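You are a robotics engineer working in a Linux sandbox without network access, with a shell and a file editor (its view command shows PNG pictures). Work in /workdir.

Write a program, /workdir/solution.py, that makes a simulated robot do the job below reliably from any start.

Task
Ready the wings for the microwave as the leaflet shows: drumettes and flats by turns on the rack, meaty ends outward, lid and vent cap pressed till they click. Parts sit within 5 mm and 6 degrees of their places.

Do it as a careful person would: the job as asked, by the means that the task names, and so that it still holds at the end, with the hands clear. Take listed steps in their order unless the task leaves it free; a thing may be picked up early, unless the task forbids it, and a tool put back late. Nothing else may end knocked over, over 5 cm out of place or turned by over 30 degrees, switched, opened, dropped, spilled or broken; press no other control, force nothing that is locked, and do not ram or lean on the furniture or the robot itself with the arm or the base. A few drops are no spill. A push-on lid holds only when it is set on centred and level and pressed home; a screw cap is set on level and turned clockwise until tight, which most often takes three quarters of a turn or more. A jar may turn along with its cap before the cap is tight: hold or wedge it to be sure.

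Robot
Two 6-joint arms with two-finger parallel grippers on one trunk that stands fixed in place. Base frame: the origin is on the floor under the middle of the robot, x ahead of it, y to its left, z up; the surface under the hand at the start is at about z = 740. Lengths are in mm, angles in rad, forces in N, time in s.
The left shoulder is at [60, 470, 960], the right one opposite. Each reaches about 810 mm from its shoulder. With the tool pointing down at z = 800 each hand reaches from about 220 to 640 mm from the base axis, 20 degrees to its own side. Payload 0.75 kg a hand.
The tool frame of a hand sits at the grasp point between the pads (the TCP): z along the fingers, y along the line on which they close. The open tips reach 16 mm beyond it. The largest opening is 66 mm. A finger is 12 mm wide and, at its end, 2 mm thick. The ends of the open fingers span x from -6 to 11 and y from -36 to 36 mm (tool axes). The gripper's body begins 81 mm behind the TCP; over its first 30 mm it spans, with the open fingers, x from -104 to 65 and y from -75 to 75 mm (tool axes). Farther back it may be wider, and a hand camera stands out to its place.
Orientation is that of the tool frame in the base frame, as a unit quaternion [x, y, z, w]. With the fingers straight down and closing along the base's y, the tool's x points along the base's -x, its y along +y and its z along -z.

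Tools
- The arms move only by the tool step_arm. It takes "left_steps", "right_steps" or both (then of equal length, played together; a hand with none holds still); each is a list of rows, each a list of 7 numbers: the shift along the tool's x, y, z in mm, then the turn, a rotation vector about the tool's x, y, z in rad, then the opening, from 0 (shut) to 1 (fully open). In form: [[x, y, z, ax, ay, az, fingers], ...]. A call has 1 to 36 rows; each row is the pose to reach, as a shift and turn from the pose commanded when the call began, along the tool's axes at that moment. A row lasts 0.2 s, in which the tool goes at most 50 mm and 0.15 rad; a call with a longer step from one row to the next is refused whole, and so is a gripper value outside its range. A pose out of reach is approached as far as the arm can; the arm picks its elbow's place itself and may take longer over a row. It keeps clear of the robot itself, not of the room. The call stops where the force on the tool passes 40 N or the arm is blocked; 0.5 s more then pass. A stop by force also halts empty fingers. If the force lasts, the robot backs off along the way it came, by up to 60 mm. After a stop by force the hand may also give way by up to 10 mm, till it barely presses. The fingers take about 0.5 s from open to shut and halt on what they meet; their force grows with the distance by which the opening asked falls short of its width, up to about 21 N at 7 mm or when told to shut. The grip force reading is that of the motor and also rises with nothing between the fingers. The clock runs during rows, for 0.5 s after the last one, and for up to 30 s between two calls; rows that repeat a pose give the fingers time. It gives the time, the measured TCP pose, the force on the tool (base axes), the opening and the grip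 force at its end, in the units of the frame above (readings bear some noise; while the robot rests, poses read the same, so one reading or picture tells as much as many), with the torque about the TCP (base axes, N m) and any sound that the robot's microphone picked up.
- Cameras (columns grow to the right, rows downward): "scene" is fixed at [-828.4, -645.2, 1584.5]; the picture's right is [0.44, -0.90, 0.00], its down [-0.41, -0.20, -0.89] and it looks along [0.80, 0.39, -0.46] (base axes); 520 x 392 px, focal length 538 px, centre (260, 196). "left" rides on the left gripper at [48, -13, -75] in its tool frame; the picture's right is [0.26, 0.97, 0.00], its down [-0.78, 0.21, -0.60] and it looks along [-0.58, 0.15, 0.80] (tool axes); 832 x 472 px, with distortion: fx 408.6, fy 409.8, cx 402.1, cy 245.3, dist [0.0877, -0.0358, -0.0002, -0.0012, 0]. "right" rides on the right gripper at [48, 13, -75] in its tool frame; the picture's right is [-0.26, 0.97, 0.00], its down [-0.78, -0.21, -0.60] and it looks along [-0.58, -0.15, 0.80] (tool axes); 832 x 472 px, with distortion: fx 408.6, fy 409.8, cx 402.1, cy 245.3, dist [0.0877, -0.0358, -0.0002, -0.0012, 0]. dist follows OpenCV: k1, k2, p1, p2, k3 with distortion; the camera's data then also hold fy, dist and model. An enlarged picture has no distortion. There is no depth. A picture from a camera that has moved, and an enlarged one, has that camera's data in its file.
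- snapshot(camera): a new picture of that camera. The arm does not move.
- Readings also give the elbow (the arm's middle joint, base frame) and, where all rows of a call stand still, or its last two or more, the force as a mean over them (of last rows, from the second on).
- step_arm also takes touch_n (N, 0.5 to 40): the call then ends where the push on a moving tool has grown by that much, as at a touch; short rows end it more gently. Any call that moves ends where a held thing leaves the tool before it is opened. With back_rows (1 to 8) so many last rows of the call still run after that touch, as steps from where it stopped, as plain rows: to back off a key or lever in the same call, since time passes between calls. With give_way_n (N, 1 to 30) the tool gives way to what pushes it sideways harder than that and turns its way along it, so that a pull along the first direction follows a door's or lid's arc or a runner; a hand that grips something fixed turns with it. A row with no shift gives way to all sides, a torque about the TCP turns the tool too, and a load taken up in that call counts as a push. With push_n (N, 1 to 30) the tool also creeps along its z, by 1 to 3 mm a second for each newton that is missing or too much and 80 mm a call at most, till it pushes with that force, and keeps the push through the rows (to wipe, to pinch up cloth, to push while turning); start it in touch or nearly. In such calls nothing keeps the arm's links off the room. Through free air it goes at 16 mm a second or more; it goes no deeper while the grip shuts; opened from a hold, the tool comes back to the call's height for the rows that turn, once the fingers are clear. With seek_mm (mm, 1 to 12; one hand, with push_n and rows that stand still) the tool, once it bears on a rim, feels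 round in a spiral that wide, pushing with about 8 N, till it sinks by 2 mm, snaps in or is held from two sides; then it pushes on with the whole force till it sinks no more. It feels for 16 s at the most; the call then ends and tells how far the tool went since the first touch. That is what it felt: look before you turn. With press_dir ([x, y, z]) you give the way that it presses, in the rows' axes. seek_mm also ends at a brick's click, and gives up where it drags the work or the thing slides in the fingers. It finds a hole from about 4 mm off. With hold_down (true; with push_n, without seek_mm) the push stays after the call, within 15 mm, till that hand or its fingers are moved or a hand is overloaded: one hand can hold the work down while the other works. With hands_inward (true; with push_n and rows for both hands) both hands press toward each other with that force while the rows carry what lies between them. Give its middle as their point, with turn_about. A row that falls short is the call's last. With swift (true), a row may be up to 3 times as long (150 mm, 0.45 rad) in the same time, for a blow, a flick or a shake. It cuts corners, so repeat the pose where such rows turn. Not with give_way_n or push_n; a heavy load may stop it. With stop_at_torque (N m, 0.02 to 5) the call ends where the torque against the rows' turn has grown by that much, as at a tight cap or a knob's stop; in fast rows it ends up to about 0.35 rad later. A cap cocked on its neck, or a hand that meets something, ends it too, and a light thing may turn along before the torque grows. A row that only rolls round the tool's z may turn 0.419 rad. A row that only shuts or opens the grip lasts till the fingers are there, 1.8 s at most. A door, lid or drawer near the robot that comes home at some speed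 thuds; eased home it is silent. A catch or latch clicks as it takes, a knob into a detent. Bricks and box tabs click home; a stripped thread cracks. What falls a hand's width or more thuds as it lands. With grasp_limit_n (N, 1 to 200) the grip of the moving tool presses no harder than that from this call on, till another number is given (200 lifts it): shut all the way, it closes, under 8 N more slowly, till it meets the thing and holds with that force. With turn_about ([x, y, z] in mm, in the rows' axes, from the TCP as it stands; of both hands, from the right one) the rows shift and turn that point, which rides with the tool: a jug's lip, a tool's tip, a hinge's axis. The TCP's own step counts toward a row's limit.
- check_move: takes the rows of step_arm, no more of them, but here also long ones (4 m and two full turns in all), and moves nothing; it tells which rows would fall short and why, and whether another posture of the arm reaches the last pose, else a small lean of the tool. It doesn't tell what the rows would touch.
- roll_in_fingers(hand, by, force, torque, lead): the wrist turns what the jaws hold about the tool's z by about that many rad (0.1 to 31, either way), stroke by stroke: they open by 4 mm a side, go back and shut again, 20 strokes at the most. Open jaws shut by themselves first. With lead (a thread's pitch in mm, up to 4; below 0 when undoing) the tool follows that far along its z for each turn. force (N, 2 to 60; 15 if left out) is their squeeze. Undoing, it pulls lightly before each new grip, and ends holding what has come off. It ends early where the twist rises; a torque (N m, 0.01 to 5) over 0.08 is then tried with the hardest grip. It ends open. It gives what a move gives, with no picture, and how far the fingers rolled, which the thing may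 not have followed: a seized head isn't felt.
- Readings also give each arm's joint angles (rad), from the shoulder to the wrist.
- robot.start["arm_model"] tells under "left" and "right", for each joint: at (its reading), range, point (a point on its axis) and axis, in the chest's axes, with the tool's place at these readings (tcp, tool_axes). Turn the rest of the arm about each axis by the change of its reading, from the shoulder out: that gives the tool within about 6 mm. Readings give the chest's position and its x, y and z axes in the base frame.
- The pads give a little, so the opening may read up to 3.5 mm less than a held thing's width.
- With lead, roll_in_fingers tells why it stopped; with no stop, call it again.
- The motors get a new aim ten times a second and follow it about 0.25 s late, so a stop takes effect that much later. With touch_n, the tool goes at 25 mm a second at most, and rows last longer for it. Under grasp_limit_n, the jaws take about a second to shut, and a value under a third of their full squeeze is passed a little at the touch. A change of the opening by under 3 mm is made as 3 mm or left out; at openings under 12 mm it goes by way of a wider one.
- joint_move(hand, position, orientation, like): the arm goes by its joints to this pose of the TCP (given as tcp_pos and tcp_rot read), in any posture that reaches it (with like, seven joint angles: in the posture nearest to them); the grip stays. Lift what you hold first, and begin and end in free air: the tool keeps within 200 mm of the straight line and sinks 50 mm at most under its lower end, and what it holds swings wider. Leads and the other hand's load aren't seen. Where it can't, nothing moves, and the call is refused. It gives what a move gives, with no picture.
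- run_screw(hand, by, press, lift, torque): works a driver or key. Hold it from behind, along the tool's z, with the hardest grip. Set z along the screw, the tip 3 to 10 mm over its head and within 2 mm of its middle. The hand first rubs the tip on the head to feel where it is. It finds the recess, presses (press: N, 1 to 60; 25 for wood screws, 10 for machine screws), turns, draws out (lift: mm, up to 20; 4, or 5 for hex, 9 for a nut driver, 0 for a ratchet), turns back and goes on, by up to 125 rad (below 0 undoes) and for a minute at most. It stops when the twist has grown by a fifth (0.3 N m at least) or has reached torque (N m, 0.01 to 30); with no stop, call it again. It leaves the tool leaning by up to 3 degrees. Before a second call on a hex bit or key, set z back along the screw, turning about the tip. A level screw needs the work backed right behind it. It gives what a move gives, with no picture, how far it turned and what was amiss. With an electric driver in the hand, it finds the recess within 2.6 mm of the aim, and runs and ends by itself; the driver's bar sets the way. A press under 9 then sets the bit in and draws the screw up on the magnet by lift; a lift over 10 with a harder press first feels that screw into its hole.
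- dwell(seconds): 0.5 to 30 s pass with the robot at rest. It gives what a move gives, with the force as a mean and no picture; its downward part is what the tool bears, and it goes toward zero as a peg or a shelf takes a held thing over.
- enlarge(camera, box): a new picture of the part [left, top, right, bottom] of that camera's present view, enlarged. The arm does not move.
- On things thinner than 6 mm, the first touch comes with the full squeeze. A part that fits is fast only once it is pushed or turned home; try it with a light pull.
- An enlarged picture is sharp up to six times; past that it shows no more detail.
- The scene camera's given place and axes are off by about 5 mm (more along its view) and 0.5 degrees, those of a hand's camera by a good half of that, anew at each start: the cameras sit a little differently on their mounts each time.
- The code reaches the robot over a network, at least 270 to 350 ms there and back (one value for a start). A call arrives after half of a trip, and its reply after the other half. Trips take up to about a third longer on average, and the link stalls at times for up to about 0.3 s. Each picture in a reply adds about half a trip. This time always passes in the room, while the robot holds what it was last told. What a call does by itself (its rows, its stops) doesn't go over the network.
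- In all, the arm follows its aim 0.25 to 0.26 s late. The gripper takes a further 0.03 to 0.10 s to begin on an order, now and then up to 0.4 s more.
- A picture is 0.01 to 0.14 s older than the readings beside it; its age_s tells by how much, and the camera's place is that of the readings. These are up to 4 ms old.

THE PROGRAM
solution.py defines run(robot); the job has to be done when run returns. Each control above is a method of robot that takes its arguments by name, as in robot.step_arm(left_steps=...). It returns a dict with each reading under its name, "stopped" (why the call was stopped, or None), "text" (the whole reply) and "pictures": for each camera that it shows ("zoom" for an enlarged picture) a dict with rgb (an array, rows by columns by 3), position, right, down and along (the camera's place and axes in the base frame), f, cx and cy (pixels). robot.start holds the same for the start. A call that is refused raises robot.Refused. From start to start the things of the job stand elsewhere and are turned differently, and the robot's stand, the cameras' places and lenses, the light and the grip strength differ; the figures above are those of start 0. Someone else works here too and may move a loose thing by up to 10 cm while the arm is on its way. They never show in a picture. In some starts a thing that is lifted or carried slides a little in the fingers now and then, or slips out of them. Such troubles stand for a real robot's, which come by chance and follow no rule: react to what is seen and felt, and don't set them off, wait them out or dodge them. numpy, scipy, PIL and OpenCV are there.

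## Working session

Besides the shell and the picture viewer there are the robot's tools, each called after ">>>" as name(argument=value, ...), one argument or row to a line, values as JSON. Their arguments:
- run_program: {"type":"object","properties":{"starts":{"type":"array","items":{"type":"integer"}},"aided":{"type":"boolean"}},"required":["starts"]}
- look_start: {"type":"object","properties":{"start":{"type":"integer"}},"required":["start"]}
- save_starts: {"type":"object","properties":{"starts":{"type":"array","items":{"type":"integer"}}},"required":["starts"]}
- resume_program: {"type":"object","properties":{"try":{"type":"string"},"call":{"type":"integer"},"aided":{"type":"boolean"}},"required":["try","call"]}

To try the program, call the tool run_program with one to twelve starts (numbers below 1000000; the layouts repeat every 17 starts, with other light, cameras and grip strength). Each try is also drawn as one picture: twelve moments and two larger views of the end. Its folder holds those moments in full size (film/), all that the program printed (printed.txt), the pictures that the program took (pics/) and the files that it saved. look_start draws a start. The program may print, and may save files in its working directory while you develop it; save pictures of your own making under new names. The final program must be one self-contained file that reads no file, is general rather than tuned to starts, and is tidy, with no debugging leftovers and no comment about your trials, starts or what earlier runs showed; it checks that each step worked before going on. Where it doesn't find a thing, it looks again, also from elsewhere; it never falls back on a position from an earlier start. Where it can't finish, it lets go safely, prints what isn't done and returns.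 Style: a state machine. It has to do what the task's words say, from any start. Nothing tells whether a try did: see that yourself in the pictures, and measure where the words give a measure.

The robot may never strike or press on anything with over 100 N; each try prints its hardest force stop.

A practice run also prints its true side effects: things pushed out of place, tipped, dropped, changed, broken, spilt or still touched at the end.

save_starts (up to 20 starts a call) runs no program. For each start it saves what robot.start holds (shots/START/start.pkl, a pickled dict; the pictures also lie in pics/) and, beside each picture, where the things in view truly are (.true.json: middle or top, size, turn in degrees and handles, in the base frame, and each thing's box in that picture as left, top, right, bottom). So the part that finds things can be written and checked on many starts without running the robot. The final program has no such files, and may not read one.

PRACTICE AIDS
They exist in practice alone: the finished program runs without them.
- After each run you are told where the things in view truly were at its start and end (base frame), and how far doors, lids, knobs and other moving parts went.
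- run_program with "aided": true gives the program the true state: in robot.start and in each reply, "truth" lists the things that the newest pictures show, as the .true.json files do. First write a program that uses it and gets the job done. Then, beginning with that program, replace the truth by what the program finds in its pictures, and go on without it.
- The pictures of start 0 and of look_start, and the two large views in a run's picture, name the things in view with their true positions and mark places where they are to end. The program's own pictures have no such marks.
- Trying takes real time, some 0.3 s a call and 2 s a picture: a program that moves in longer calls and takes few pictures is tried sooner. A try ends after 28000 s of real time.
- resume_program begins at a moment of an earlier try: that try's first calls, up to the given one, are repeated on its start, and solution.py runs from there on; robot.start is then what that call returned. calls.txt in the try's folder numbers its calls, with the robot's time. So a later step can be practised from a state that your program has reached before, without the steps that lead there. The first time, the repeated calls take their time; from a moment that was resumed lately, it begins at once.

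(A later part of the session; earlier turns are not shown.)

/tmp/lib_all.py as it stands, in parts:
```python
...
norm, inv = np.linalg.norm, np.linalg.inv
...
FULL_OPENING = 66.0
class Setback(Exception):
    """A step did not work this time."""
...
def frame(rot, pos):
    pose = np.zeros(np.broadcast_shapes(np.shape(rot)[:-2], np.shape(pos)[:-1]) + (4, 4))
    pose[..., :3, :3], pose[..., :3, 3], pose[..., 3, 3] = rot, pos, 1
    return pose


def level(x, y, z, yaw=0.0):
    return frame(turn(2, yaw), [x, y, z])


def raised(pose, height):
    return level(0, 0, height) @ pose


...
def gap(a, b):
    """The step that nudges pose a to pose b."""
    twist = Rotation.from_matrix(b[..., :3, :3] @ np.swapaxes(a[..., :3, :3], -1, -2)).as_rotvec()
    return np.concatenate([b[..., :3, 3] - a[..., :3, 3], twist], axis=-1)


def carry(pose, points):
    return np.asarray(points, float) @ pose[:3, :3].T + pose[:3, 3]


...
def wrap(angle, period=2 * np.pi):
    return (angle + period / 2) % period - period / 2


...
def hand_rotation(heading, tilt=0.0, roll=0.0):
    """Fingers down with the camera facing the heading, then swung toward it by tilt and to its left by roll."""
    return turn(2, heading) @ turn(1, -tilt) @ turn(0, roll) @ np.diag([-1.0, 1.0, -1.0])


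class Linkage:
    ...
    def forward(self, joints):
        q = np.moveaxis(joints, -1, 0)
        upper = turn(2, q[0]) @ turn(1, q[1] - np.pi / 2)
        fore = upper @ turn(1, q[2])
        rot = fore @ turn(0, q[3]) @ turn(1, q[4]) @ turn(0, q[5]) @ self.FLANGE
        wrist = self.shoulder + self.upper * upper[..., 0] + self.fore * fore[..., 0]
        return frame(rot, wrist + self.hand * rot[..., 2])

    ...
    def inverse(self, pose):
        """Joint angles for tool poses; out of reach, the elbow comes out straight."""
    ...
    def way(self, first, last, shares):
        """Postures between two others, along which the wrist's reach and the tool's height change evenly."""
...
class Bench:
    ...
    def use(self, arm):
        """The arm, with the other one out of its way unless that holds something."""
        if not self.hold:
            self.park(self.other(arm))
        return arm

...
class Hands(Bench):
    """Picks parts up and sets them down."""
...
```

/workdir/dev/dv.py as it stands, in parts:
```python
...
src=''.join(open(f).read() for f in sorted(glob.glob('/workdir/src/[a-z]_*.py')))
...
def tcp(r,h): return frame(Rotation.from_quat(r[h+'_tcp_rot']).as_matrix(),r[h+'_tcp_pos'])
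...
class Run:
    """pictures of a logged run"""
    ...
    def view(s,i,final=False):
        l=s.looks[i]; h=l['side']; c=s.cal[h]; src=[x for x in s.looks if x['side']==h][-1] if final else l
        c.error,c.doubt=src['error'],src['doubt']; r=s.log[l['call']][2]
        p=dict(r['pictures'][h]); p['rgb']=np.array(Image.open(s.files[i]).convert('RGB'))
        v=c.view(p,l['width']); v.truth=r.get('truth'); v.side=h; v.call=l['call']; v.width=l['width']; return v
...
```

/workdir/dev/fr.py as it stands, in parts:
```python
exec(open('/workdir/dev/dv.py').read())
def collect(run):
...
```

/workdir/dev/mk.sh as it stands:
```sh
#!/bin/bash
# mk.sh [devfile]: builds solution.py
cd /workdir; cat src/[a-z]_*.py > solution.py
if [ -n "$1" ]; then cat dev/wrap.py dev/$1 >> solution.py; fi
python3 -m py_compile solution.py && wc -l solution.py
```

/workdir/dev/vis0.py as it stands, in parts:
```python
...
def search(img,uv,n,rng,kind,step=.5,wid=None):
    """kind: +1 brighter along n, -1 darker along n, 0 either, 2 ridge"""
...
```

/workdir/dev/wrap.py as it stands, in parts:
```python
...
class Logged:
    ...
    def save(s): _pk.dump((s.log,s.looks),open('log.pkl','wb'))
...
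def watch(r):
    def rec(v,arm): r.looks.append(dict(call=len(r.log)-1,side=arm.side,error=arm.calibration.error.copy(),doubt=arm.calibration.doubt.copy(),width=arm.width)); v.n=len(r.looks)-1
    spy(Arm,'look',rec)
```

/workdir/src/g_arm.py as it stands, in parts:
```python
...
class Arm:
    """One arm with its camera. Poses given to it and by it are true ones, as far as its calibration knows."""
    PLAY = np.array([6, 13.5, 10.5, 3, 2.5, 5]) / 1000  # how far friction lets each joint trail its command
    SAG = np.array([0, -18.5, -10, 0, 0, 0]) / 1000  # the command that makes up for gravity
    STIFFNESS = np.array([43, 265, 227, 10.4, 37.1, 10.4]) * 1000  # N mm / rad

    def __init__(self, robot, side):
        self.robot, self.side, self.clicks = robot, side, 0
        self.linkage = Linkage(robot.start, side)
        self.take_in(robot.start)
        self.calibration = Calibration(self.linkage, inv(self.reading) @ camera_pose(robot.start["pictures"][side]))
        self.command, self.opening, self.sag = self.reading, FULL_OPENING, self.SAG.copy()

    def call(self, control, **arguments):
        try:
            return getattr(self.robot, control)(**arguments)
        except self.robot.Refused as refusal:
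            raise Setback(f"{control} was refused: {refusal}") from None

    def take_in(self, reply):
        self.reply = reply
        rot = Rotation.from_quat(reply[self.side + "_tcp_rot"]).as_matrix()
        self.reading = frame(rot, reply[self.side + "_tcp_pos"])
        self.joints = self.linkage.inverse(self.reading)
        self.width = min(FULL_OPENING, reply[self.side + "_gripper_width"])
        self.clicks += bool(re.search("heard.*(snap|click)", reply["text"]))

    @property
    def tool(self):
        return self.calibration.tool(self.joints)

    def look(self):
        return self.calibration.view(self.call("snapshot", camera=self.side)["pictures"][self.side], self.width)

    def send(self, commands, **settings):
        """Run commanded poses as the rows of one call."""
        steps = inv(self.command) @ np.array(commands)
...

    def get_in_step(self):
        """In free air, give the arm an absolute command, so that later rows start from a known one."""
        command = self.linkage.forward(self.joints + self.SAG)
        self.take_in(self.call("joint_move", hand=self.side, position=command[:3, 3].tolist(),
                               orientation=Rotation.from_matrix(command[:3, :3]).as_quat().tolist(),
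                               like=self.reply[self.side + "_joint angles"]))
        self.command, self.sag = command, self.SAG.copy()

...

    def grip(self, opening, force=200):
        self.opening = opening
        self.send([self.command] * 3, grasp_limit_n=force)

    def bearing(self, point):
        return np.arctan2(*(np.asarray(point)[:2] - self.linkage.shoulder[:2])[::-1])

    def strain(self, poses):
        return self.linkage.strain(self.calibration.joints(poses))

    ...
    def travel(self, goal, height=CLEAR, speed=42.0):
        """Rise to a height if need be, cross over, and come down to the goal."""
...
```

```bash
cd /workdir; python3 - <<'E'
import re
p='src/g_arm.py'; s=open(p).read()
s=s.replace('''    PLAY = np.array([6, 13.5, 10.5, 3, 2.5, 5]) / 1000  # how far friction lets each joint trail its command
    SAG = np.array([0, -18.5, -10, 0, 0, 0]) / 1000  # the command that makes up for gravity
''','')
s=s.replace('''        self.command, self.opening, self.sag = self.reading, FULL_OPENING, self.SAG.copy()

    def call(self, control, **arguments):
        try:
            return getattr(self.robot, control)(**arguments)
        except self.robot.Refused as refusal:
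            raise Setback(f"{control} was refused: {refusal}") from None
''','''        self.command, self.opening, self.trim = self.reading, FULL_OPENING, np.zeros((2, 6))

    def call(self, control, **arguments):
        try:
            reply = getattr(self.robot, control)(**arguments)
        except self.robot.Refused as refusal:
            raise Setback(f"{control} was refused: {refusal}") from None
        self.clicks += bool(re.search("heard.*(snap|click)", reply["text"]))
        return reply
''')
s=s.replace('''        self.clicks += bool(re.search("heard.*(snap|click)", reply["text"]))

    @property''','''
    @property''')
a=s.index('    def get_in_step'); b=s.index('    def grip(')
s=s[:a]+'''    def band(self, joints):
        """The least and the most by which a command can lead each resting joint, for its friction and load."""
        lengths = self.linkage.upper, self.linkage.fore, self.linkage.hand
        upper, fore, hand = np.sin(np.cumsum(joints[[1, 2, 4]])) * lengths / 1000
        low = [-5.5, 7.5 - 82 * (upper + fore), -6 - 33 * fore, -2.5, -2.5 - 35 * hand, -5]
        high = [5.5, -20 * (upper + fore), 5 - 28 * fore, 2.5, 2.5 - 35 * hand, 5]
        return np.sort(np.array([low, high]) / 1000 + self.trim, axis=0)

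    def at_ease(self):
        """The joint commands that keep the arm where it is, pressing on nothing."""
        return self.joints + self.band(self.joints).mean(axis=0)

    def get_in_step(self):
        """In free air, give the arm an absolute command, so that later rows start from a known one."""
        command = self.linkage.forward(self.at_ease())
        self.take_in(self.call("joint_move", hand=self.side, position=command[:3, 3].tolist(),
                               orientation=Rotation.from_matrix(command[:3, :3]).as_quat().tolist(),
                               like=self.reply[self.side + "_joint angles"]))
        self.command = command

    def response(self, command, joints):
        """Where friction and gravity leave the joints under a command."""
        least, most = self.linkage.inverse(command) - self.band(joints)[::-1]
        return np.clip(joints, least, most)

    def move(self, goal, speed=30.0):
        """Go to a pose, easing in and out, each joint led past its friction; speed is in mm a row."""
        at, last = self.joints, self.calibration.joints(goal)
        probe = self.linkage.forward(self.linkage.way(at, last, np.linspace(0, 1, 13)))
        strides = gap(probe[:-1], probe[1:])
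        rows = 12 * 1.5 * max(norm(strides[:, :3], axis=1).max() / speed, norm(strides[:, 3:], axis=1).max() / 0.11)
        t = np.linspace(0, 1, int(rows) + 3)[1:]
        self.trim[:] = 0
        lead, aims = self.linkage.inverse(self.command) - at, []
        for joints in self.linkage.way(at, last, t * t * (3 - 2 * t)):
            lead = np.clip(lead + 4 * (joints - at), *self.band(joints))
            aims.append(joints + lead)
            at = joints
        for some in np.array_split(aims, 1 + len(aims) // 36):
            self.send(self.linkage.forward(some))

    def shift(self, goal, point=(0, 0, 0), stride=4.0):
        """Bring a point of the tool to a place by rows without a turn, which the arm follows most finely."""
        command, joints, commands = self.command.copy(), self.joints, []
        start = carry(self.tool, point)
        for place in np.linspace(start, goal, min(31, int(norm(goal - start) / stride) + 3))[1:]:
            for _ in range(12):
                command[:3, 3] += place - carry(self.calibration.tool(self.response(command, joints)), point)
            joints = self.response(command, joints)
            commands.append(command.copy())
        self.send(commands + [command] * 5)
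        upper_edge = self.linkage.inverse(command) > self.at_ease()
        self.trim = np.clip(self.trim + 0.7 * (joints - self.joints) * [~upper_edge, upper_edge], -0.007, 0.007)

    def settle(self, goal, point=(0, 0, 0)):
        """Shift till the point is where it should be."""
        for _ in range(4):
            if norm((carry(self.tool, point) - goal) * [1, 1, 0.6]) < 0.8:
                return
            self.shift(goal, point)

    def press(self, forces):
        """Push straight down, harder and harder, till a click is heard; then ease off."""
        levers = (self.linkage.forward(self.joints + 1e-3 * np.eye(6))[:, 2, 3] - self.reading[2, 3]) / 1e-3
        rest, clicks, play = self.at_ease(), self.clicks, np.ptp(self.band(self.joints), axis=0) / 2

        def ramp(aim):
            self.send(self.linkage.forward(np.linspace(self.linkage.inverse(self.command), aim, 6)[[1, 2, 3, 4, 5, 5]]))

        for force in forces:
            give = -force * levers / self.STIFFNESS
            ramp(rest + give + np.clip(give, -play, play))
            if self.clicks > clicks:
                break
        ramp(self.at_ease())

'''+s[b:]
open(p,'w').write(s)
p='dev/wrap.py'; s=open(p).read()
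s=s.replace("doubt=arm.calibration.doubt.copy(),width=arm.width))","doubt=arm.calibration.doubt.copy(),shift=arm.calibration.shift.copy(),width=arm.width))")
open(p,'w').write(s)
p='dev/dv.py'; s=open(p).read()
s=s.replace("c.error,c.doubt=src['error'],src['doubt'];","c.error,c.doubt,c.shift=src['error'],src['doubt'],src.get('shift',np.zeros(2));")
open(p,'w').write(s)
E
cat > dev/z2.py <<'E'
def run(robot):
    r=Logged(robot); H=Hands(r); rng=np.random.default_rng(0); out=open('trace.txt','w'); data=[]
    def P(*a): print(len(r.log)-1,*a,file=out); out.flush()
    try:
        for arm in H.arms:
            sg=np.sign(arm.linkage.shoulder[1])
            for (x,y,tilt) in ((330,300,0),(400,120,0),(440,30,0.15),(480,-20,0.3),(560,250,0.1),(380,-60,0.35)):
                tgt=np.array([x,y*sg,900.]); tool=frame(hand_rotation(arm.bearing(tgt)+rng.uniform(-0.5,0.5),tilt),tgt)
                if not np.isfinite(arm.strain(raised(tool,60))): P('skip',x,y); continue
                H.use(arm).travel(raised(tool,55))
                for rep in range(2):
                    arm.move(raised(tool,25),15); P(arm.side,x,y,'move',(arm.tool[:3,3]-tgt-[0,0,25]).round(1))
                    for g in (tgt+[0,0,12],tgt,tgt+[*rng.normal(0,2,2),0],tgt+[*rng.normal(0,2,2),0]):
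                        es=[]
                        for k in range(4):
                            arm.shift(g); e=arm.tool[:3,3]-g; es.append(e.round(1))
                            if norm(e*[1,1,.6])<0.8: break
                        q=arm.joints; arm.take_in(arm.call('dwell',seconds=1.5))
                        P('   ',*es,'creep',((arm.joints-q)*1000).round(1),'trim',(arm.trim[:,[0,1,2,4]]*1000).round().ravel())
                    arm.shift(tgt+[0,0,35],stride=6); P('   up',(arm.tool[:3,3]-tgt-[0,0,35]).round(1))
                    arm.move(raised(tool,55)@level(15,0,0))
    except Exception: _tb.print_exc()
    finally: r.save()
E
dev/mk.sh z2.py
```

```text
1529 solution.py
```

>>> run_program(
  starts=[0],
  aided=true,
)

```text
start 0: the program ran to its end; ended at 829 s after 350 calls; force stops 0; side effects: none; picture: runs/019_start0/film.png
truly, at the start (base frame, mm): round baking dish middle [565.0, 3.0, 755.0], turned -2.0 degrees; crisping rack middle [681.0, 302.0, 752.0], turned -73.0 degrees; barbecue drumette middle [367.0, 396.0, 762.0], turned 4.0 degrees; honey wing flat middle [460.0, 332.0, 760.0], turned -3.0 degrees; barbecue drumette middle [365.0, 204.0, 762.0], turned 178.0 degrees; honey wing flat middle [460.0, 268.0, 760.0], turned 2.0 degrees; barbecue drumette middle [365.0, 332.0, 762.0], turned -177.0 degrees; honey wing flat middle [460.0, 396.0, 760.0], turned -5.0 degrees; barbecue drumette middle [367.0, 268.0, 762.0], turned 5.0 degrees; honey wing flat middle [461.0, 204.0, 760.0], turned 176.0 degrees; sauce pot middle [330.0, 114.0, 764.0], turned -52.0 degrees; splash cover middle [507.0, -311.0, 787.0], turned -84.0 degrees; sauce pot lid middle [307.0, -293.0, 751.0], turned 78.0 degrees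; vent cap middle [322.0, -386.0, 748.0], turned -169.0 degrees; wing pan middle [413.0, 300.0, 747.0], turned -90.0 degrees
truly, at the end (base frame, mm): round baking dish middle [565.0, 3.0, 755.0], turned -2.0 degrees; crisping rack middle [681.0, 302.0, 752.0], turned -73.0 degrees; barbecue drumette middle [367.0, 396.0, 762.0], turned 4.0 degrees; honey wing flat middle [460.0, 332.0, 760.0], turned -3.0 degrees; barbecue drumette middle [365.0, 204.0, 762.0], turned 178.0 degrees; honey wing flat middle [460.0, 268.0, 760.0], turned 2.0 degrees; barbecue drumette middle [365.0, 332.0, 762.0], turned -177.0 degrees; honey wing flat middle [460.0, 396.0, 760.0], turned -5.0 degrees; barbecue drumette middle [367.0, 268.0, 762.0], turned 5.0 degrees; honey wing flat middle [461.0, 204.0, 760.0], turned 176.0 degrees; sauce pot middle [330.0, 114.0, 764.0], turned -52.0 degrees; splash cover middle [507.0, -311.0, 787.0], turned -84.0 degrees; sauce pot lid middle [307.0, -293.0, 751.0], turned 78.0 degrees; wing pan middle [413.0, 300.0, 747.0], turned -90.0 degrees
```

```bash
cd /workdir; cat runs/019_start0/printed.txt; cut -c1-190 runs/019_start0/trace.txt | head -90
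```

```text
5 left 330 300 move [-0.4 -0.6  0.9]
9     [0.8 0.  0.8] [-0.3 -0.9  0.3] [ 0.2  0.5 -0.2] creep [ 0.8  1.1 -0.2 -0.8  1.   1.2] trim [ 2.  0.  0. -3. -2. -1.  3.  0.]
11     [0.  0.5 0.2] creep [ 0.   0.5  0.5 -0.8  0.8  2.4] trim [ 2.  0.  0. -2. -2.  1.  2.  0.]
15     [-1.5  0.1 -0.1] [-1.2  0.  -0.5] [-0.   0.3  0.1] creep [ 0.6  0.9 -2.3  0.   1.4  0.6] trim [ 2.  0. -1. -2. -0.  2.  1. -3.]
17     [-0.1  0.7  0.1] creep [-0.3  0.9 -1.9 -0.   1.  -0.3] trim [ 0.  0. -2. -3. -0.  2.  1. -3.]
18    up [ 0.5  0.3 -0.3]
20 left 330 300 move [1.1 0.6 0.6]
23     [ 0.6 -0.2  1. ] [0.3 0.  0.1] creep [-0.4 -0.5  2.1  0.  -1.6 -0.4] trim [-1.  0.  0.  1.  0.  2.  1.  0.]
25     [ 0.2 -0.4  0.1] creep [-1.2  1.1  0.2  1.4  1.3 -1.9] trim [-1.  0.  0.  1.  0.  2.  0.  2.]
30     [-0.9 -0.  -0.3] [ 0.1  1.1 -0.4] [-0.7  0.5 -0.6] [ 0.3 -0.1  0.2] creep [ 0.9  0.3 -1.5 -2.2  0.6  2. ] trim [-1.  0. -3.  1. -1.  2.  0.  1.]
32     [-0.2  0.4  0.7] creep [ 1.2  1.8 -3.4 -3.   2.8  2.8] trim [-1.  0. -4.  1. -1.  4.  0. -0.]
33    up [ 0.3  0.  -0.3]
37 left 400 120 move [ 0.3 -0.7  2.1]
42     [ 1.3 -0.7  1.6] [-0.7  1.  -1.2] [-0.7  0.3  0.6] [ 0.  -0.   0.3] creep [ 0.3  0.9 -1.8  0.   1.   0.3] trim [-0.  0.  0. -3. -1.  1.  1. -1.]
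44     [ 0.2 -0.1  0.6] creep [-1.   1.3 -0.5  1.7  0.3 -1.5] trim [-1.  0.  0. -3. -1.  3. -1.  1.]
48     [-0.9  0.5 -0.3] [-0.9  0.6 -1.9] [-0.2  0.6 -0.5] creep [ 0.2  0.9 -2.6  0.   1.7  0.2] trim [-1.  0.  0. -5. -1. -0. -2. -2.]
52     [-0.8  0.4  0.2] [ 0.9 -0.4  0.3] [ 0.5 -0.3  0.5] creep [-0.2 -0.6 -0.1  0.   0.7  1.8] trim [-1.  2.  0. -3. -1. -0. -3. -2.]
53    up [ 0.2 -0.1 -1.7]
55 left 400 120 move [-0.4  1.3  0.6]
59     [ 0.4 -0.5  1.7] [ 0.3 -0.7  0.5] [-0.5  0.3 -0.1] creep [-0.2 -0.1  1.3  1.7  0.  -0.7] trim [-1.  0.  0. -4.  0.  0.  4. -1.]
61     [-0.1  0.1 -0.4] creep [-1.   0.1  2.2  1.7 -1.2 -1.5] trim [-1.  0.  0. -4.  0.  1.  1.  3.]
64     [-0.3  0.9 -0. ] [-0.7 -0.   0.4] creep [-0.4  1.1 -2.2  0.   1.1 -0.4] trim [-1.  0. -1. -4.  0.  2.  1. -1.]
67     [ 0.7  0.7 -0.5] [-0.4 -0.4 -0.1] creep [-0.1 -1.1  1.2 -0.5 -2.9  0.1] trim [ 0.  0.  0. -4. -1.  1.  1. -2.]
68    up [ 0.3  0.3 -0.7]
72 left 440 30 move [ 0.1 -0.6 -1. ]
77     [-0.1 -0.5  1.2] [0.5 0.  1.4] [0.4 0.  1.6] [-0.5 -0.4  0.6] creep [-0.4 -1.   1.9  0.1 -0.9 -0.4] trim [ 0.  3.  0. -4. -1.  0.  6.  0.]
81     [0.8 0.6 0.4] [0.7 0.6 0.3] [-0.1 -0.1  0. ] creep [-0.3  0.1  0.1  0.  -0.3 -0.3] trim [-0.  3.  0. -5. -2.  0.  7.  0.]
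86     [-0.5 -1.1 -1. ] [-0.9  1.1 -1. ] [ 0.7 -0.6  2.1] [ 0.3 -0.1 -0.1] creep [ 0.1  0.9 -1.2 -0.6  2.2  0.2] trim [-0.  1.  4. -7. -0. -5.  4.  4.]
88     [-0.5 -0.2  0.4] creep [-0.5  1.5 -3.   0.1  1.6 -0.5] trim [-0.  1.  6. -7. -0. -5.  4.  4.]
89    up [-2.4  2.  -3.6]
91 left 440 30 move [-0.6  0.7 -0.5]
93     [ 0.2 -0.1  0.1] creep [ 0.   3.  -4.5 -1.3  5.3  0.1] trim [ 0.  0.  0.  1.  0.  0. -1.  0.]
95     [-0.1 -0.6  0.6] creep [-0.1  0.1  1.4 -0.6  0.5  0.1] trim [1. 0. 0. 2. 0. 1. 0. 0.]
98     [-0.8  0.3 -0.2] [-0.5  0.2 -0.2] creep [ 0.3  2.2 -3.3 -0.   1.2  0.3] trim [ 1.  0. -3.  2.  1.  2.  0. -1.]
101     [ 0.   0.2 -1.4] [ 0.3 -0.4  0.5] creep [-0.7 -0.4  0.6  0.7 -2.1 -0.8] trim [ 1.  0. -1. -1.  1. -0.  0.  1.]
102    up [ 0.4  1.3 -1.3]
103 skip 480 -20
106 left 560 250 move [0.5 0.8 1.1]
109     [0.8 0.5 0.1] [-0.4 -0.3 -1. ] creep [-0.3  0.5  0.4 -0.6  1.1 -0.1] trim [-1.  0.  0.  0.  0. -1. -1.  2.]
114     [0.3 1.  2. ] [-1.5 -0.3 -1.2] [-0.7  0.8 -1.2] [-0.2  0.2  0.1] creep [ 0.4  0.6 -1.7 -2.1  0.5  2.9] trim [ 0.  0. -2. -5. -2.  1. -2.  2.]
116     [-0.2  0.5  0.3] creep [ 0.4  0.7 -1.5 -2.   0.2  0.8] trim [-0.  0. -1. -5. -2.  1. -2. -1.]
120     [ 0.  -0.8  0.4] [ 1.2 -0.2  0.6] [-0.6  0.5  0.1] creep [-0.4 -1.1  1.4 -0.1 -0.2  1.6] trim [-0. -1. -3. -5. -1.  2.  1. -1.]
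121    up [ 0.9 -0.4  2.2]
123 left 560 250 move [-1.3  0.8 -0.4]
125     [ 0.  -0.2  1.2] creep [-0.3  0.6  0.8 -0.6  0.5 -0.1] trim [ 1.  0. -6.  0.  0.  5.  0.  6.]
130     [-0.4  1.3 -1. ] [-0.7 -0.1 -1.8] [-1.5  0.5 -0.1] [0.5 0.2 0. ] creep [ 0.  -0.5  0.6  0.6 -2.1 -0.2] trim [ 1.  0. -2. -6. -2.  2.  0.  1.]
132     [-0.3 -0.3 -1. ] creep [ 0.1 -0.1 -0.   0.6 -1.8 -0.1] trim [ 1.  0. -1. -6. -1.  0.  0.  1.]
134     [-0.5  0.  -0.6] creep [-0.4  1.  -2.8  0.   1.8 -0.3] trim [ 1.  0. -0. -6. -1. -1.  0. -2.]
135    up [-0.7 -0.1 -0.4]
139 left 380 -60 move [-0.3 -0.3 -2.2]
142     [-0.4  0.3 -2.2] [0.1 0.5 0.9] creep [-0.2  2.9 -6.8  1.3  5.3  0.2] trim [ 0.  0. -6.  0. -1.  2.  0.  3.]
145     [ 0.9 -0.1  1. ] [ 0.6 -0.   0.5] creep [-1.1  0.8 -1.   1.8  2.2 -2.1] trim [-1.  0. -6. -0. -1.  2.  3.  3.]
150     [-1.2  0.8 -2. ] [-0.5  0.7 -1.2] [ 0.6 -1.2  2.7] [ 0.4 -0.6  0. ] creep [ 0.3 -0.6  1.4 -0.1 -0.9  0.2] trim [-1. -1. -2. -1. -2.  3.  2.  3.]
152     [-0.7 -0.2  0. ] creep [-0.5 -0.9  0.7  0.1  0.3 -0.5] trim [ 0. -0. -2.  1. -2.  3. -1.  3.]
153    up [-1.5  0.7 -2.2]
155 left 380 -60 move [ 0.1  1.5 -0.9]
159     [-0.6  0.3 -3.3] [-0.4  0.4  1.9] [-0.5  0.   0.4] creep [ 0.3  1.7 -3.1 -0.2  1.4  0.6] trim [-0.  0. -7. -2.  0.  4.  0.  5.]
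163     [ 0.3  0.3 -2.2] [-0.5  0.6 -0.9] [-0.5  0.3 -0.8] creep [-0.2  0.8 -1.9 -0.   1.1 -0. ] trim [-0.  0. -7. -2. -0.  3. -5.  5.]
165     [ 0.5 -0.1  0. ] creep [ 0.8 -0.1 -0.4 -2.2 -1.1  3.3] trim [-0.  0. -4. -2. -1.  2. -5.  5.]
169     [-0.9  0.  -0. ] [-0.7  0.  -0.8] [ 0.2  0.4 -0.8] creep [ 0.5  0.7 -1.4 -0.2  0.6  0.6] trim [ 1.  0. -3. -2. -1.  1. -5.  3.]
170    up [ 0.2 -0.1  1.5]
176 right 330 300 move [0.7 0.6 1.6]
179     [0.8 0.7 1.6] [0.2 0.4 0.3] creep [ 0.1  1.5  1.2 -1.2 -0.1 -1.3] trim [-2.  0.  0. -1.  0.  2.  3.  0.]
181     [ 0.4  0.1 -0.1] creep [ 0.1  0.5  3.3 -0.  -3.8  0.1] trim [-1.  0.  0. -1.  0.  0.  4.  0.]
183     [-0.4  0.4  0.2] creep [ 0.8 -0.2 -0.5 -1.  -1.1  1.3] trim [-1.  0.  0. -1. -1.  1.  4. -1.]
188     [-1.2  0.1 -0.9] [-0.6 -0.8 -0.3] [ 0.9  0.6 -0. ] [-0.5 -0.  -0.6] creep [ 0.7  0.4  0.7 -1.2  1.5  1.3] trim [-2. -2. -0. -2. -2.  0.  2.  0.]
189    up [-1.  -0.5 -0.7]
191 right 330 300 move [-0.   1.   1.3]
194     [0.9 0.6 1.4] [-0.4 -0.3 -0.5] creep [-0.3  0.9  0.5  0.9  0.5 -0.7] trim [ 1.  0.  0.  0. -1.  3. -1.  3.]
196     [0.4 0.4 0.6] creep [ 0.9  1.4 -0.2 -1.2  1.4  1.5] trim [ 1.  0.  0.  2. -1.  4. -1.  3.]
199     [ 0.1 -1.1 -0.1] [-0.1 -0.5 -0.9] creep [-0.1 -0.6 -0.1  1.2 -2.  -0.7] trim [ 1. -0.  0.  1.  3.  2. -1.  1.]
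202     [-1.   0.1 -0.3] [-0.1  0.5 -0.5] creep [-0.6  1.  -2.1 -0.   1.1 -0.6] trim [-2. -0.  1. -1.  3. -0. -1.  1.]
203    up [-1.5 -0.2 -1. ]
207 right 400 120 move [ 0.6 -1.   0.8]
210     [ 0.9 -0.4  1. ] [-0.2  0.1 -0.5] creep [ 1.1  0.9 -0.2 -1.7  0.3  1.6] trim [ 0.  0.  0. -3.  2. -1.  3.  0.]
212     [-0.1  0.4  0.6] creep [-0.6 -0.4  2.5 -0.  -2.1 -0.6] trim [-0.  0.  0. -3.  2. -1.  4.  0.]
215     [-0.4 -0.6  0.9] [-0.5  0.   0. ] creep [ 0.4  1.1 -2.3  0.   1.2  0.4] trim [-0.  0. -2. -3.  1.  2.  4. -2.]
218     [-0.3  0.3 -1.9] [-0.5 -0.2 -0.6] creep [-0.7 -1.3  0.4  0.6 -1.9  1.5] trim [-1. -4. -1. -3.  1.  2.  3. -1.]
219    up [ 0.6 -0.4  0.7]
221 right 400 120 move [-0.7  1.  -0.2]
224     [0.5 1.  1.7] [0.1 0.4 0.5] creep [-0.4  0.8  7.7  1.2 -6.8 -5.1] trim [-1.  0.  0. -3.  0. -0.  6.  0.]
228     [ 0.8 -0.5 -0.5] [ 0.2 -1.1  1.2] [-0.4 -0.1  0.2] creep [ 0.6  0.9 -1.8 -0.   1.   0.6] trim [ 0.  0. -0. -3.  1.  2.  4. -1.]
233     [-1.  -0.7 -1.5] [-0.5 -0.7  0.1] [ 1.   0.9 -0.9] [-1.4 -1.2 -0.7] creep [-0.3 -0.8  0.3 -0.   0.5 -0.3] trim [-1.  1. -0. -3.  1.  2. -2. -0.]
238     [-0.3 -1.1 -0.7] [-0.1 -0.9 -0.6] [ 0.4  0.6 -0.6] [-0.5 -0.1 -0.3] creep [ 0.7 -0.4 -0.  -1.1 -1.3  1.1] trim [ 0.  1. -3. -3.  2.  1. -2. -1.]
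239    up [-0.5  1.   0.2]
243 right 440 30 move [-0.6  1.2 -0.7]
248     [0.  1.  0.6] [-0.7 -0.4  0.6] [1.1 0.6 0.5] [ 0.1 -0.  -0.1] creep [ 0.7 -1.4  2.1 -1.2 -2.4  1. ] trim [-0. -1.  2. -2.  0. -1.  3. -0.]
253     [0.4 0.8 0.3] [-0.7 -1.  -2.2] [-1.1 -1.5 -0.8] [0.6 0.5 0.2] creep [ 0.2  0.8 -1.4 -0.   0.7  0.2] trim [-0. -3. -3. -6. -0.  2.  3.  6.]
255     [-0.2 -0.5 -0.3] creep [ 0.3  1.2 -2.2 -0.   1.   0.3] trim [-0. -3. -3. -6.  0.  2.  3.  6.]
258     [ 0.2 -0.9 -0.1] [ 0.2 -0.8 -0.1] creep [ 0.5  0.8 -1.8 -0.1  1.   0.5] trim [ 0. -3. -1. -7.  1.  1.  3.  6.]
```

```bash
cd /workdir; cat > dev/fr5.py <<'E'
exec(open('/workdir/dev/dv.py').read())
R=Run('019'); d=[]; cs=[]
for c,(n,k,r) in enumerate(R.log):
    if n=='dwell':
        p=R.log[c-1]; h='left' if 'left_steps' in p[1] else 'right'
        d.append(np.array(r[h+'_tcp_pos'])-p[2][h+'_tcp_pos']); rows=np.array(p[1][h+'_steps']); cs.append(np.r_[c,d[-1],tcp(r,h)[:3,:3]@rows[-1,:3],tcp(r,h)[:3,:3]@(rows[-1,:3]-rows[-7,:3]), r['clock']-p[2]['clock'],p[2]['clock']-R.log[c-2][2]['clock'],len(rows)])
d=np.array(d); print(d.std(0),abs(d).max(0),d.mean(0))
for x in cs[:50]: print(x)
E
python3 dev/fr5.py
```

```text
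[0.27 0.24 0.42] [0.6 0.6 2.6] [-0.   -0.02 -0.08]
[ 9.   -0.1   0.2  -0.3   1.67  2.9  -0.05  0.15  0.45 -0.11  2.4   2.4   7.  ]
[ 11.    -0.4    0.1   -0.3   -1.45  -2.05 -12.44  -0.05  -0.15  -2.88   2.4    2.7    9.  ]
[15.    0.5  -0.1   0.3   0.91  0.07  0.35  0.62 -0.    0.25  2.4   2.3   7.  ]
[17.    0.3  -0.3   0.2  -0.97 -5.13 -0.09  0.01 -1.31 -0.21  2.5   2.2   7.  ]
[23.   -0.4   0.1  -0.4  -0.42  0.15 -0.67 -0.3   0.1  -0.46  2.5   2.3   7.  ]
[ 25.    -0.4    0.1   -0.4   -0.27   0.04 -12.16   0.01  -0.01  -2.94   2.5    2.6    9.  ]
[30.    0.3  -0.3   0.3   0.52 -0.31  0.42  0.36 -0.25  0.3   2.4   2.2   7.  ]
[32.    0.4  -0.4   0.3   1.1  -3.69 -0.16  0.27 -1.82 -0.26  2.4   2.3   7.  ]
[42.    0.3  -0.1   0.1   4.13  3.23 -0.42  2.71  2.16 -0.3   2.4   2.3   7.  ]
[ 44.    -0.1   -0.1   -0.5   -5.76  -1.56 -16.03  -1.3   -1.16  -2.49   2.4    2.9   10.  ]
[48.    0.3  -0.2   0.3   0.98  0.58  3.1   0.38 -0.26  0.41  2.4   2.3   7.  ]
[52.   -0.1   0.    0.3  -4.62 -3.01  3.09 -2.56 -2.02  0.88  2.4   2.3   7.  ]
[59.   -0.1   0.4  -0.3   2.24  3.55  3.36  1.63  2.49  2.1   2.4   2.3   7.  ]
[ 61.    -0.4    0.2   -0.7   -0.52  -1.82 -15.71  -0.32  -0.61  -2.9    2.4    2.7    9.  ]
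[64.    0.1  -0.4   0.1   0.28 -0.71 -0.57  0.06 -0.33 -0.    2.4   2.3   7.  ]
[67.    0.1  -0.3   0.2  -4.43 -4.06  1.38 -0.33 -0.38  0.39  2.4   2.3   7.  ]
[77.   -0.3   0.    0.   -0.27 -0.   -0.9  -0.19 -0.   -0.59  2.4   2.3   7.  ]
[81.   -0.1  -0.1  -0.1  -0.47 -0.38 -0.31 -0.34 -0.28 -0.19  2.4   2.3   7.  ]
[86.   -0.2   0.1  -0.2  -3.27  0.56  1.94 -1.27 -0.62  0.09  2.3   2.5   7.  ]
[88.    0.   -0.4   0.1  -1.1  -4.12 -3.5  -1.41 -1.19  0.07  2.3   2.4   7.  ]
[ 93.    -0.3    0.    -0.4   -1.81   1.68 -13.77   0.04  -0.07  -3.64   2.4    2.9   10.  ]
[ 95.    -0.4    0.2   -0.5    1.48   1.68 -13.75   0.58   0.64  -3.97   2.4    2.7    9.  ]
[98.    0.4  -0.2  -0.2   0.48 -0.04  0.11  0.34 -0.09  0.08  2.4   2.3   7.  ]
[101.     0.    -0.4    0.1    0.    -0.14   1.21  -0.01  -0.09   0.73   2.4    2.2    7.  ]
[109.    -0.4   -0.1   -0.4   -1.16  -0.06   3.33  -0.41  -0.22   0.76   2.4    2.3    7.  ]
[114.     0.2   -0.3    0.2   -1.69  -4.93   0.84  -0.57  -2.5    0.6    2.4    2.3    7.  ]
[116.     0.2   -0.3    0.1    0.26  -2.04  -0.09   0.03  -0.88  -0.17   2.4    2.3    7.  ]
[120.    -0.3   -0.1    0.2   -3.72  -4.35   6.18  -2.34  -2.79   2.03   2.3    2.3    7.  ]
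[125.    -0.4   -0.1   -0.6   -4.82  -3.72 -17.02  -0.44  -1.72  -2.52   2.4    2.9   10.  ]
[130.     0.3    0.     0.1    1.67  -0.76  -3.51   0.48  -0.13   0.02   2.4    2.2    7.  ]
[132.     0.4    0.     0.1    0.38   0.51  -0.03   0.12   0.12  -0.05   2.3    2.4    7.  ]
[134.     0.2   -0.3    0.3   -2.8   -5.63   2.61  -0.23  -0.68   0.52   2.4    2.3    7.  ]
[142.     0.3   -0.2    0.4    0.99  -1.3    0.55   0.15  -0.14   0.66   2.3    2.3    7.  ]
[145.    -0.4    0.    -0.2   -0.81  -0.15   0.33  -0.42  -0.01   0.17   2.3    2.4    7.  ]
[150.     0.1    0.2   -0.1   -1.09   2.28   1.48  -0.22   0.45   0.38   2.4    2.3    7.  ]
[152.    -0.3    0.     0.3   -8.96  -3.29   7.34  -2.43   1.52  -2.09   2.4    2.5    8.  ]
[159.     0.3   -0.2    0.     2.82   0.86  -1.82   1.96   0.44  -0.87   2.4    2.3    7.  ]
[163.     0.    -0.2    0.1    1.2    0.44   0.21   1.11   0.61   0.12   2.4    2.3    7.  ]
[165.     0.2   -0.2    0.2    6.91   3.83   0.74   1.38   0.75   0.1    2.4    2.3    7.  ]
[169.     0.3    0.     0.     0.26   0.29   0.43   0.28   0.02  -0.15   2.3    2.3    7.  ]
[179.    -0.3   -0.4   -0.8   -0.55  -0.49  -1.    -0.39  -0.35  -0.68   2.3    2.3    7.  ]
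[181.    -0.4   -0.2   -1.    -0.21  -0.39 -12.37   0.01  -0.03  -2.88   2.4    2.7    9.  ]
[183.     0.3    0.3    0.2    5.48   9.42   4.22   1.3    1.24   0.37   2.3    2.5    8.  ]
[188.    -0.5   -0.3   -0.3   -4.13  -3.3    0.62  -0.16  -0.58  -0.01   2.4    2.3    7.  ]
[194.    -0.3   -0.1   -0.4   -2.08   1.94  -0.74  -1.16   0.87  -0.46   2.3    2.3    7.  ]
[196.    -0.3   -0.1   -0.4    0.63   0.46 -11.94   0.27  -0.08  -2.79   2.4    2.8    9.  ]
[199.     0.3    0.4    0.2    3.06   2.71  -2.26   0.24   0.75  -1.57   2.4    2.3    7.  ]
[202.     0.5    0.1    0.2    0.61   0.     0.21   0.38  -0.12   0.15   2.4    2.3    7.  ]
[210.    -0.2    0.1   -0.4   -0.63   0.28  -0.62  -0.45   0.2   -0.42   2.4    2.3    7.  ]
[212.     0.    -0.4   -0.5    4.33  -4.25 -11.76   0.08  -0.06  -2.78   2.4    2.7    9.  ]
```

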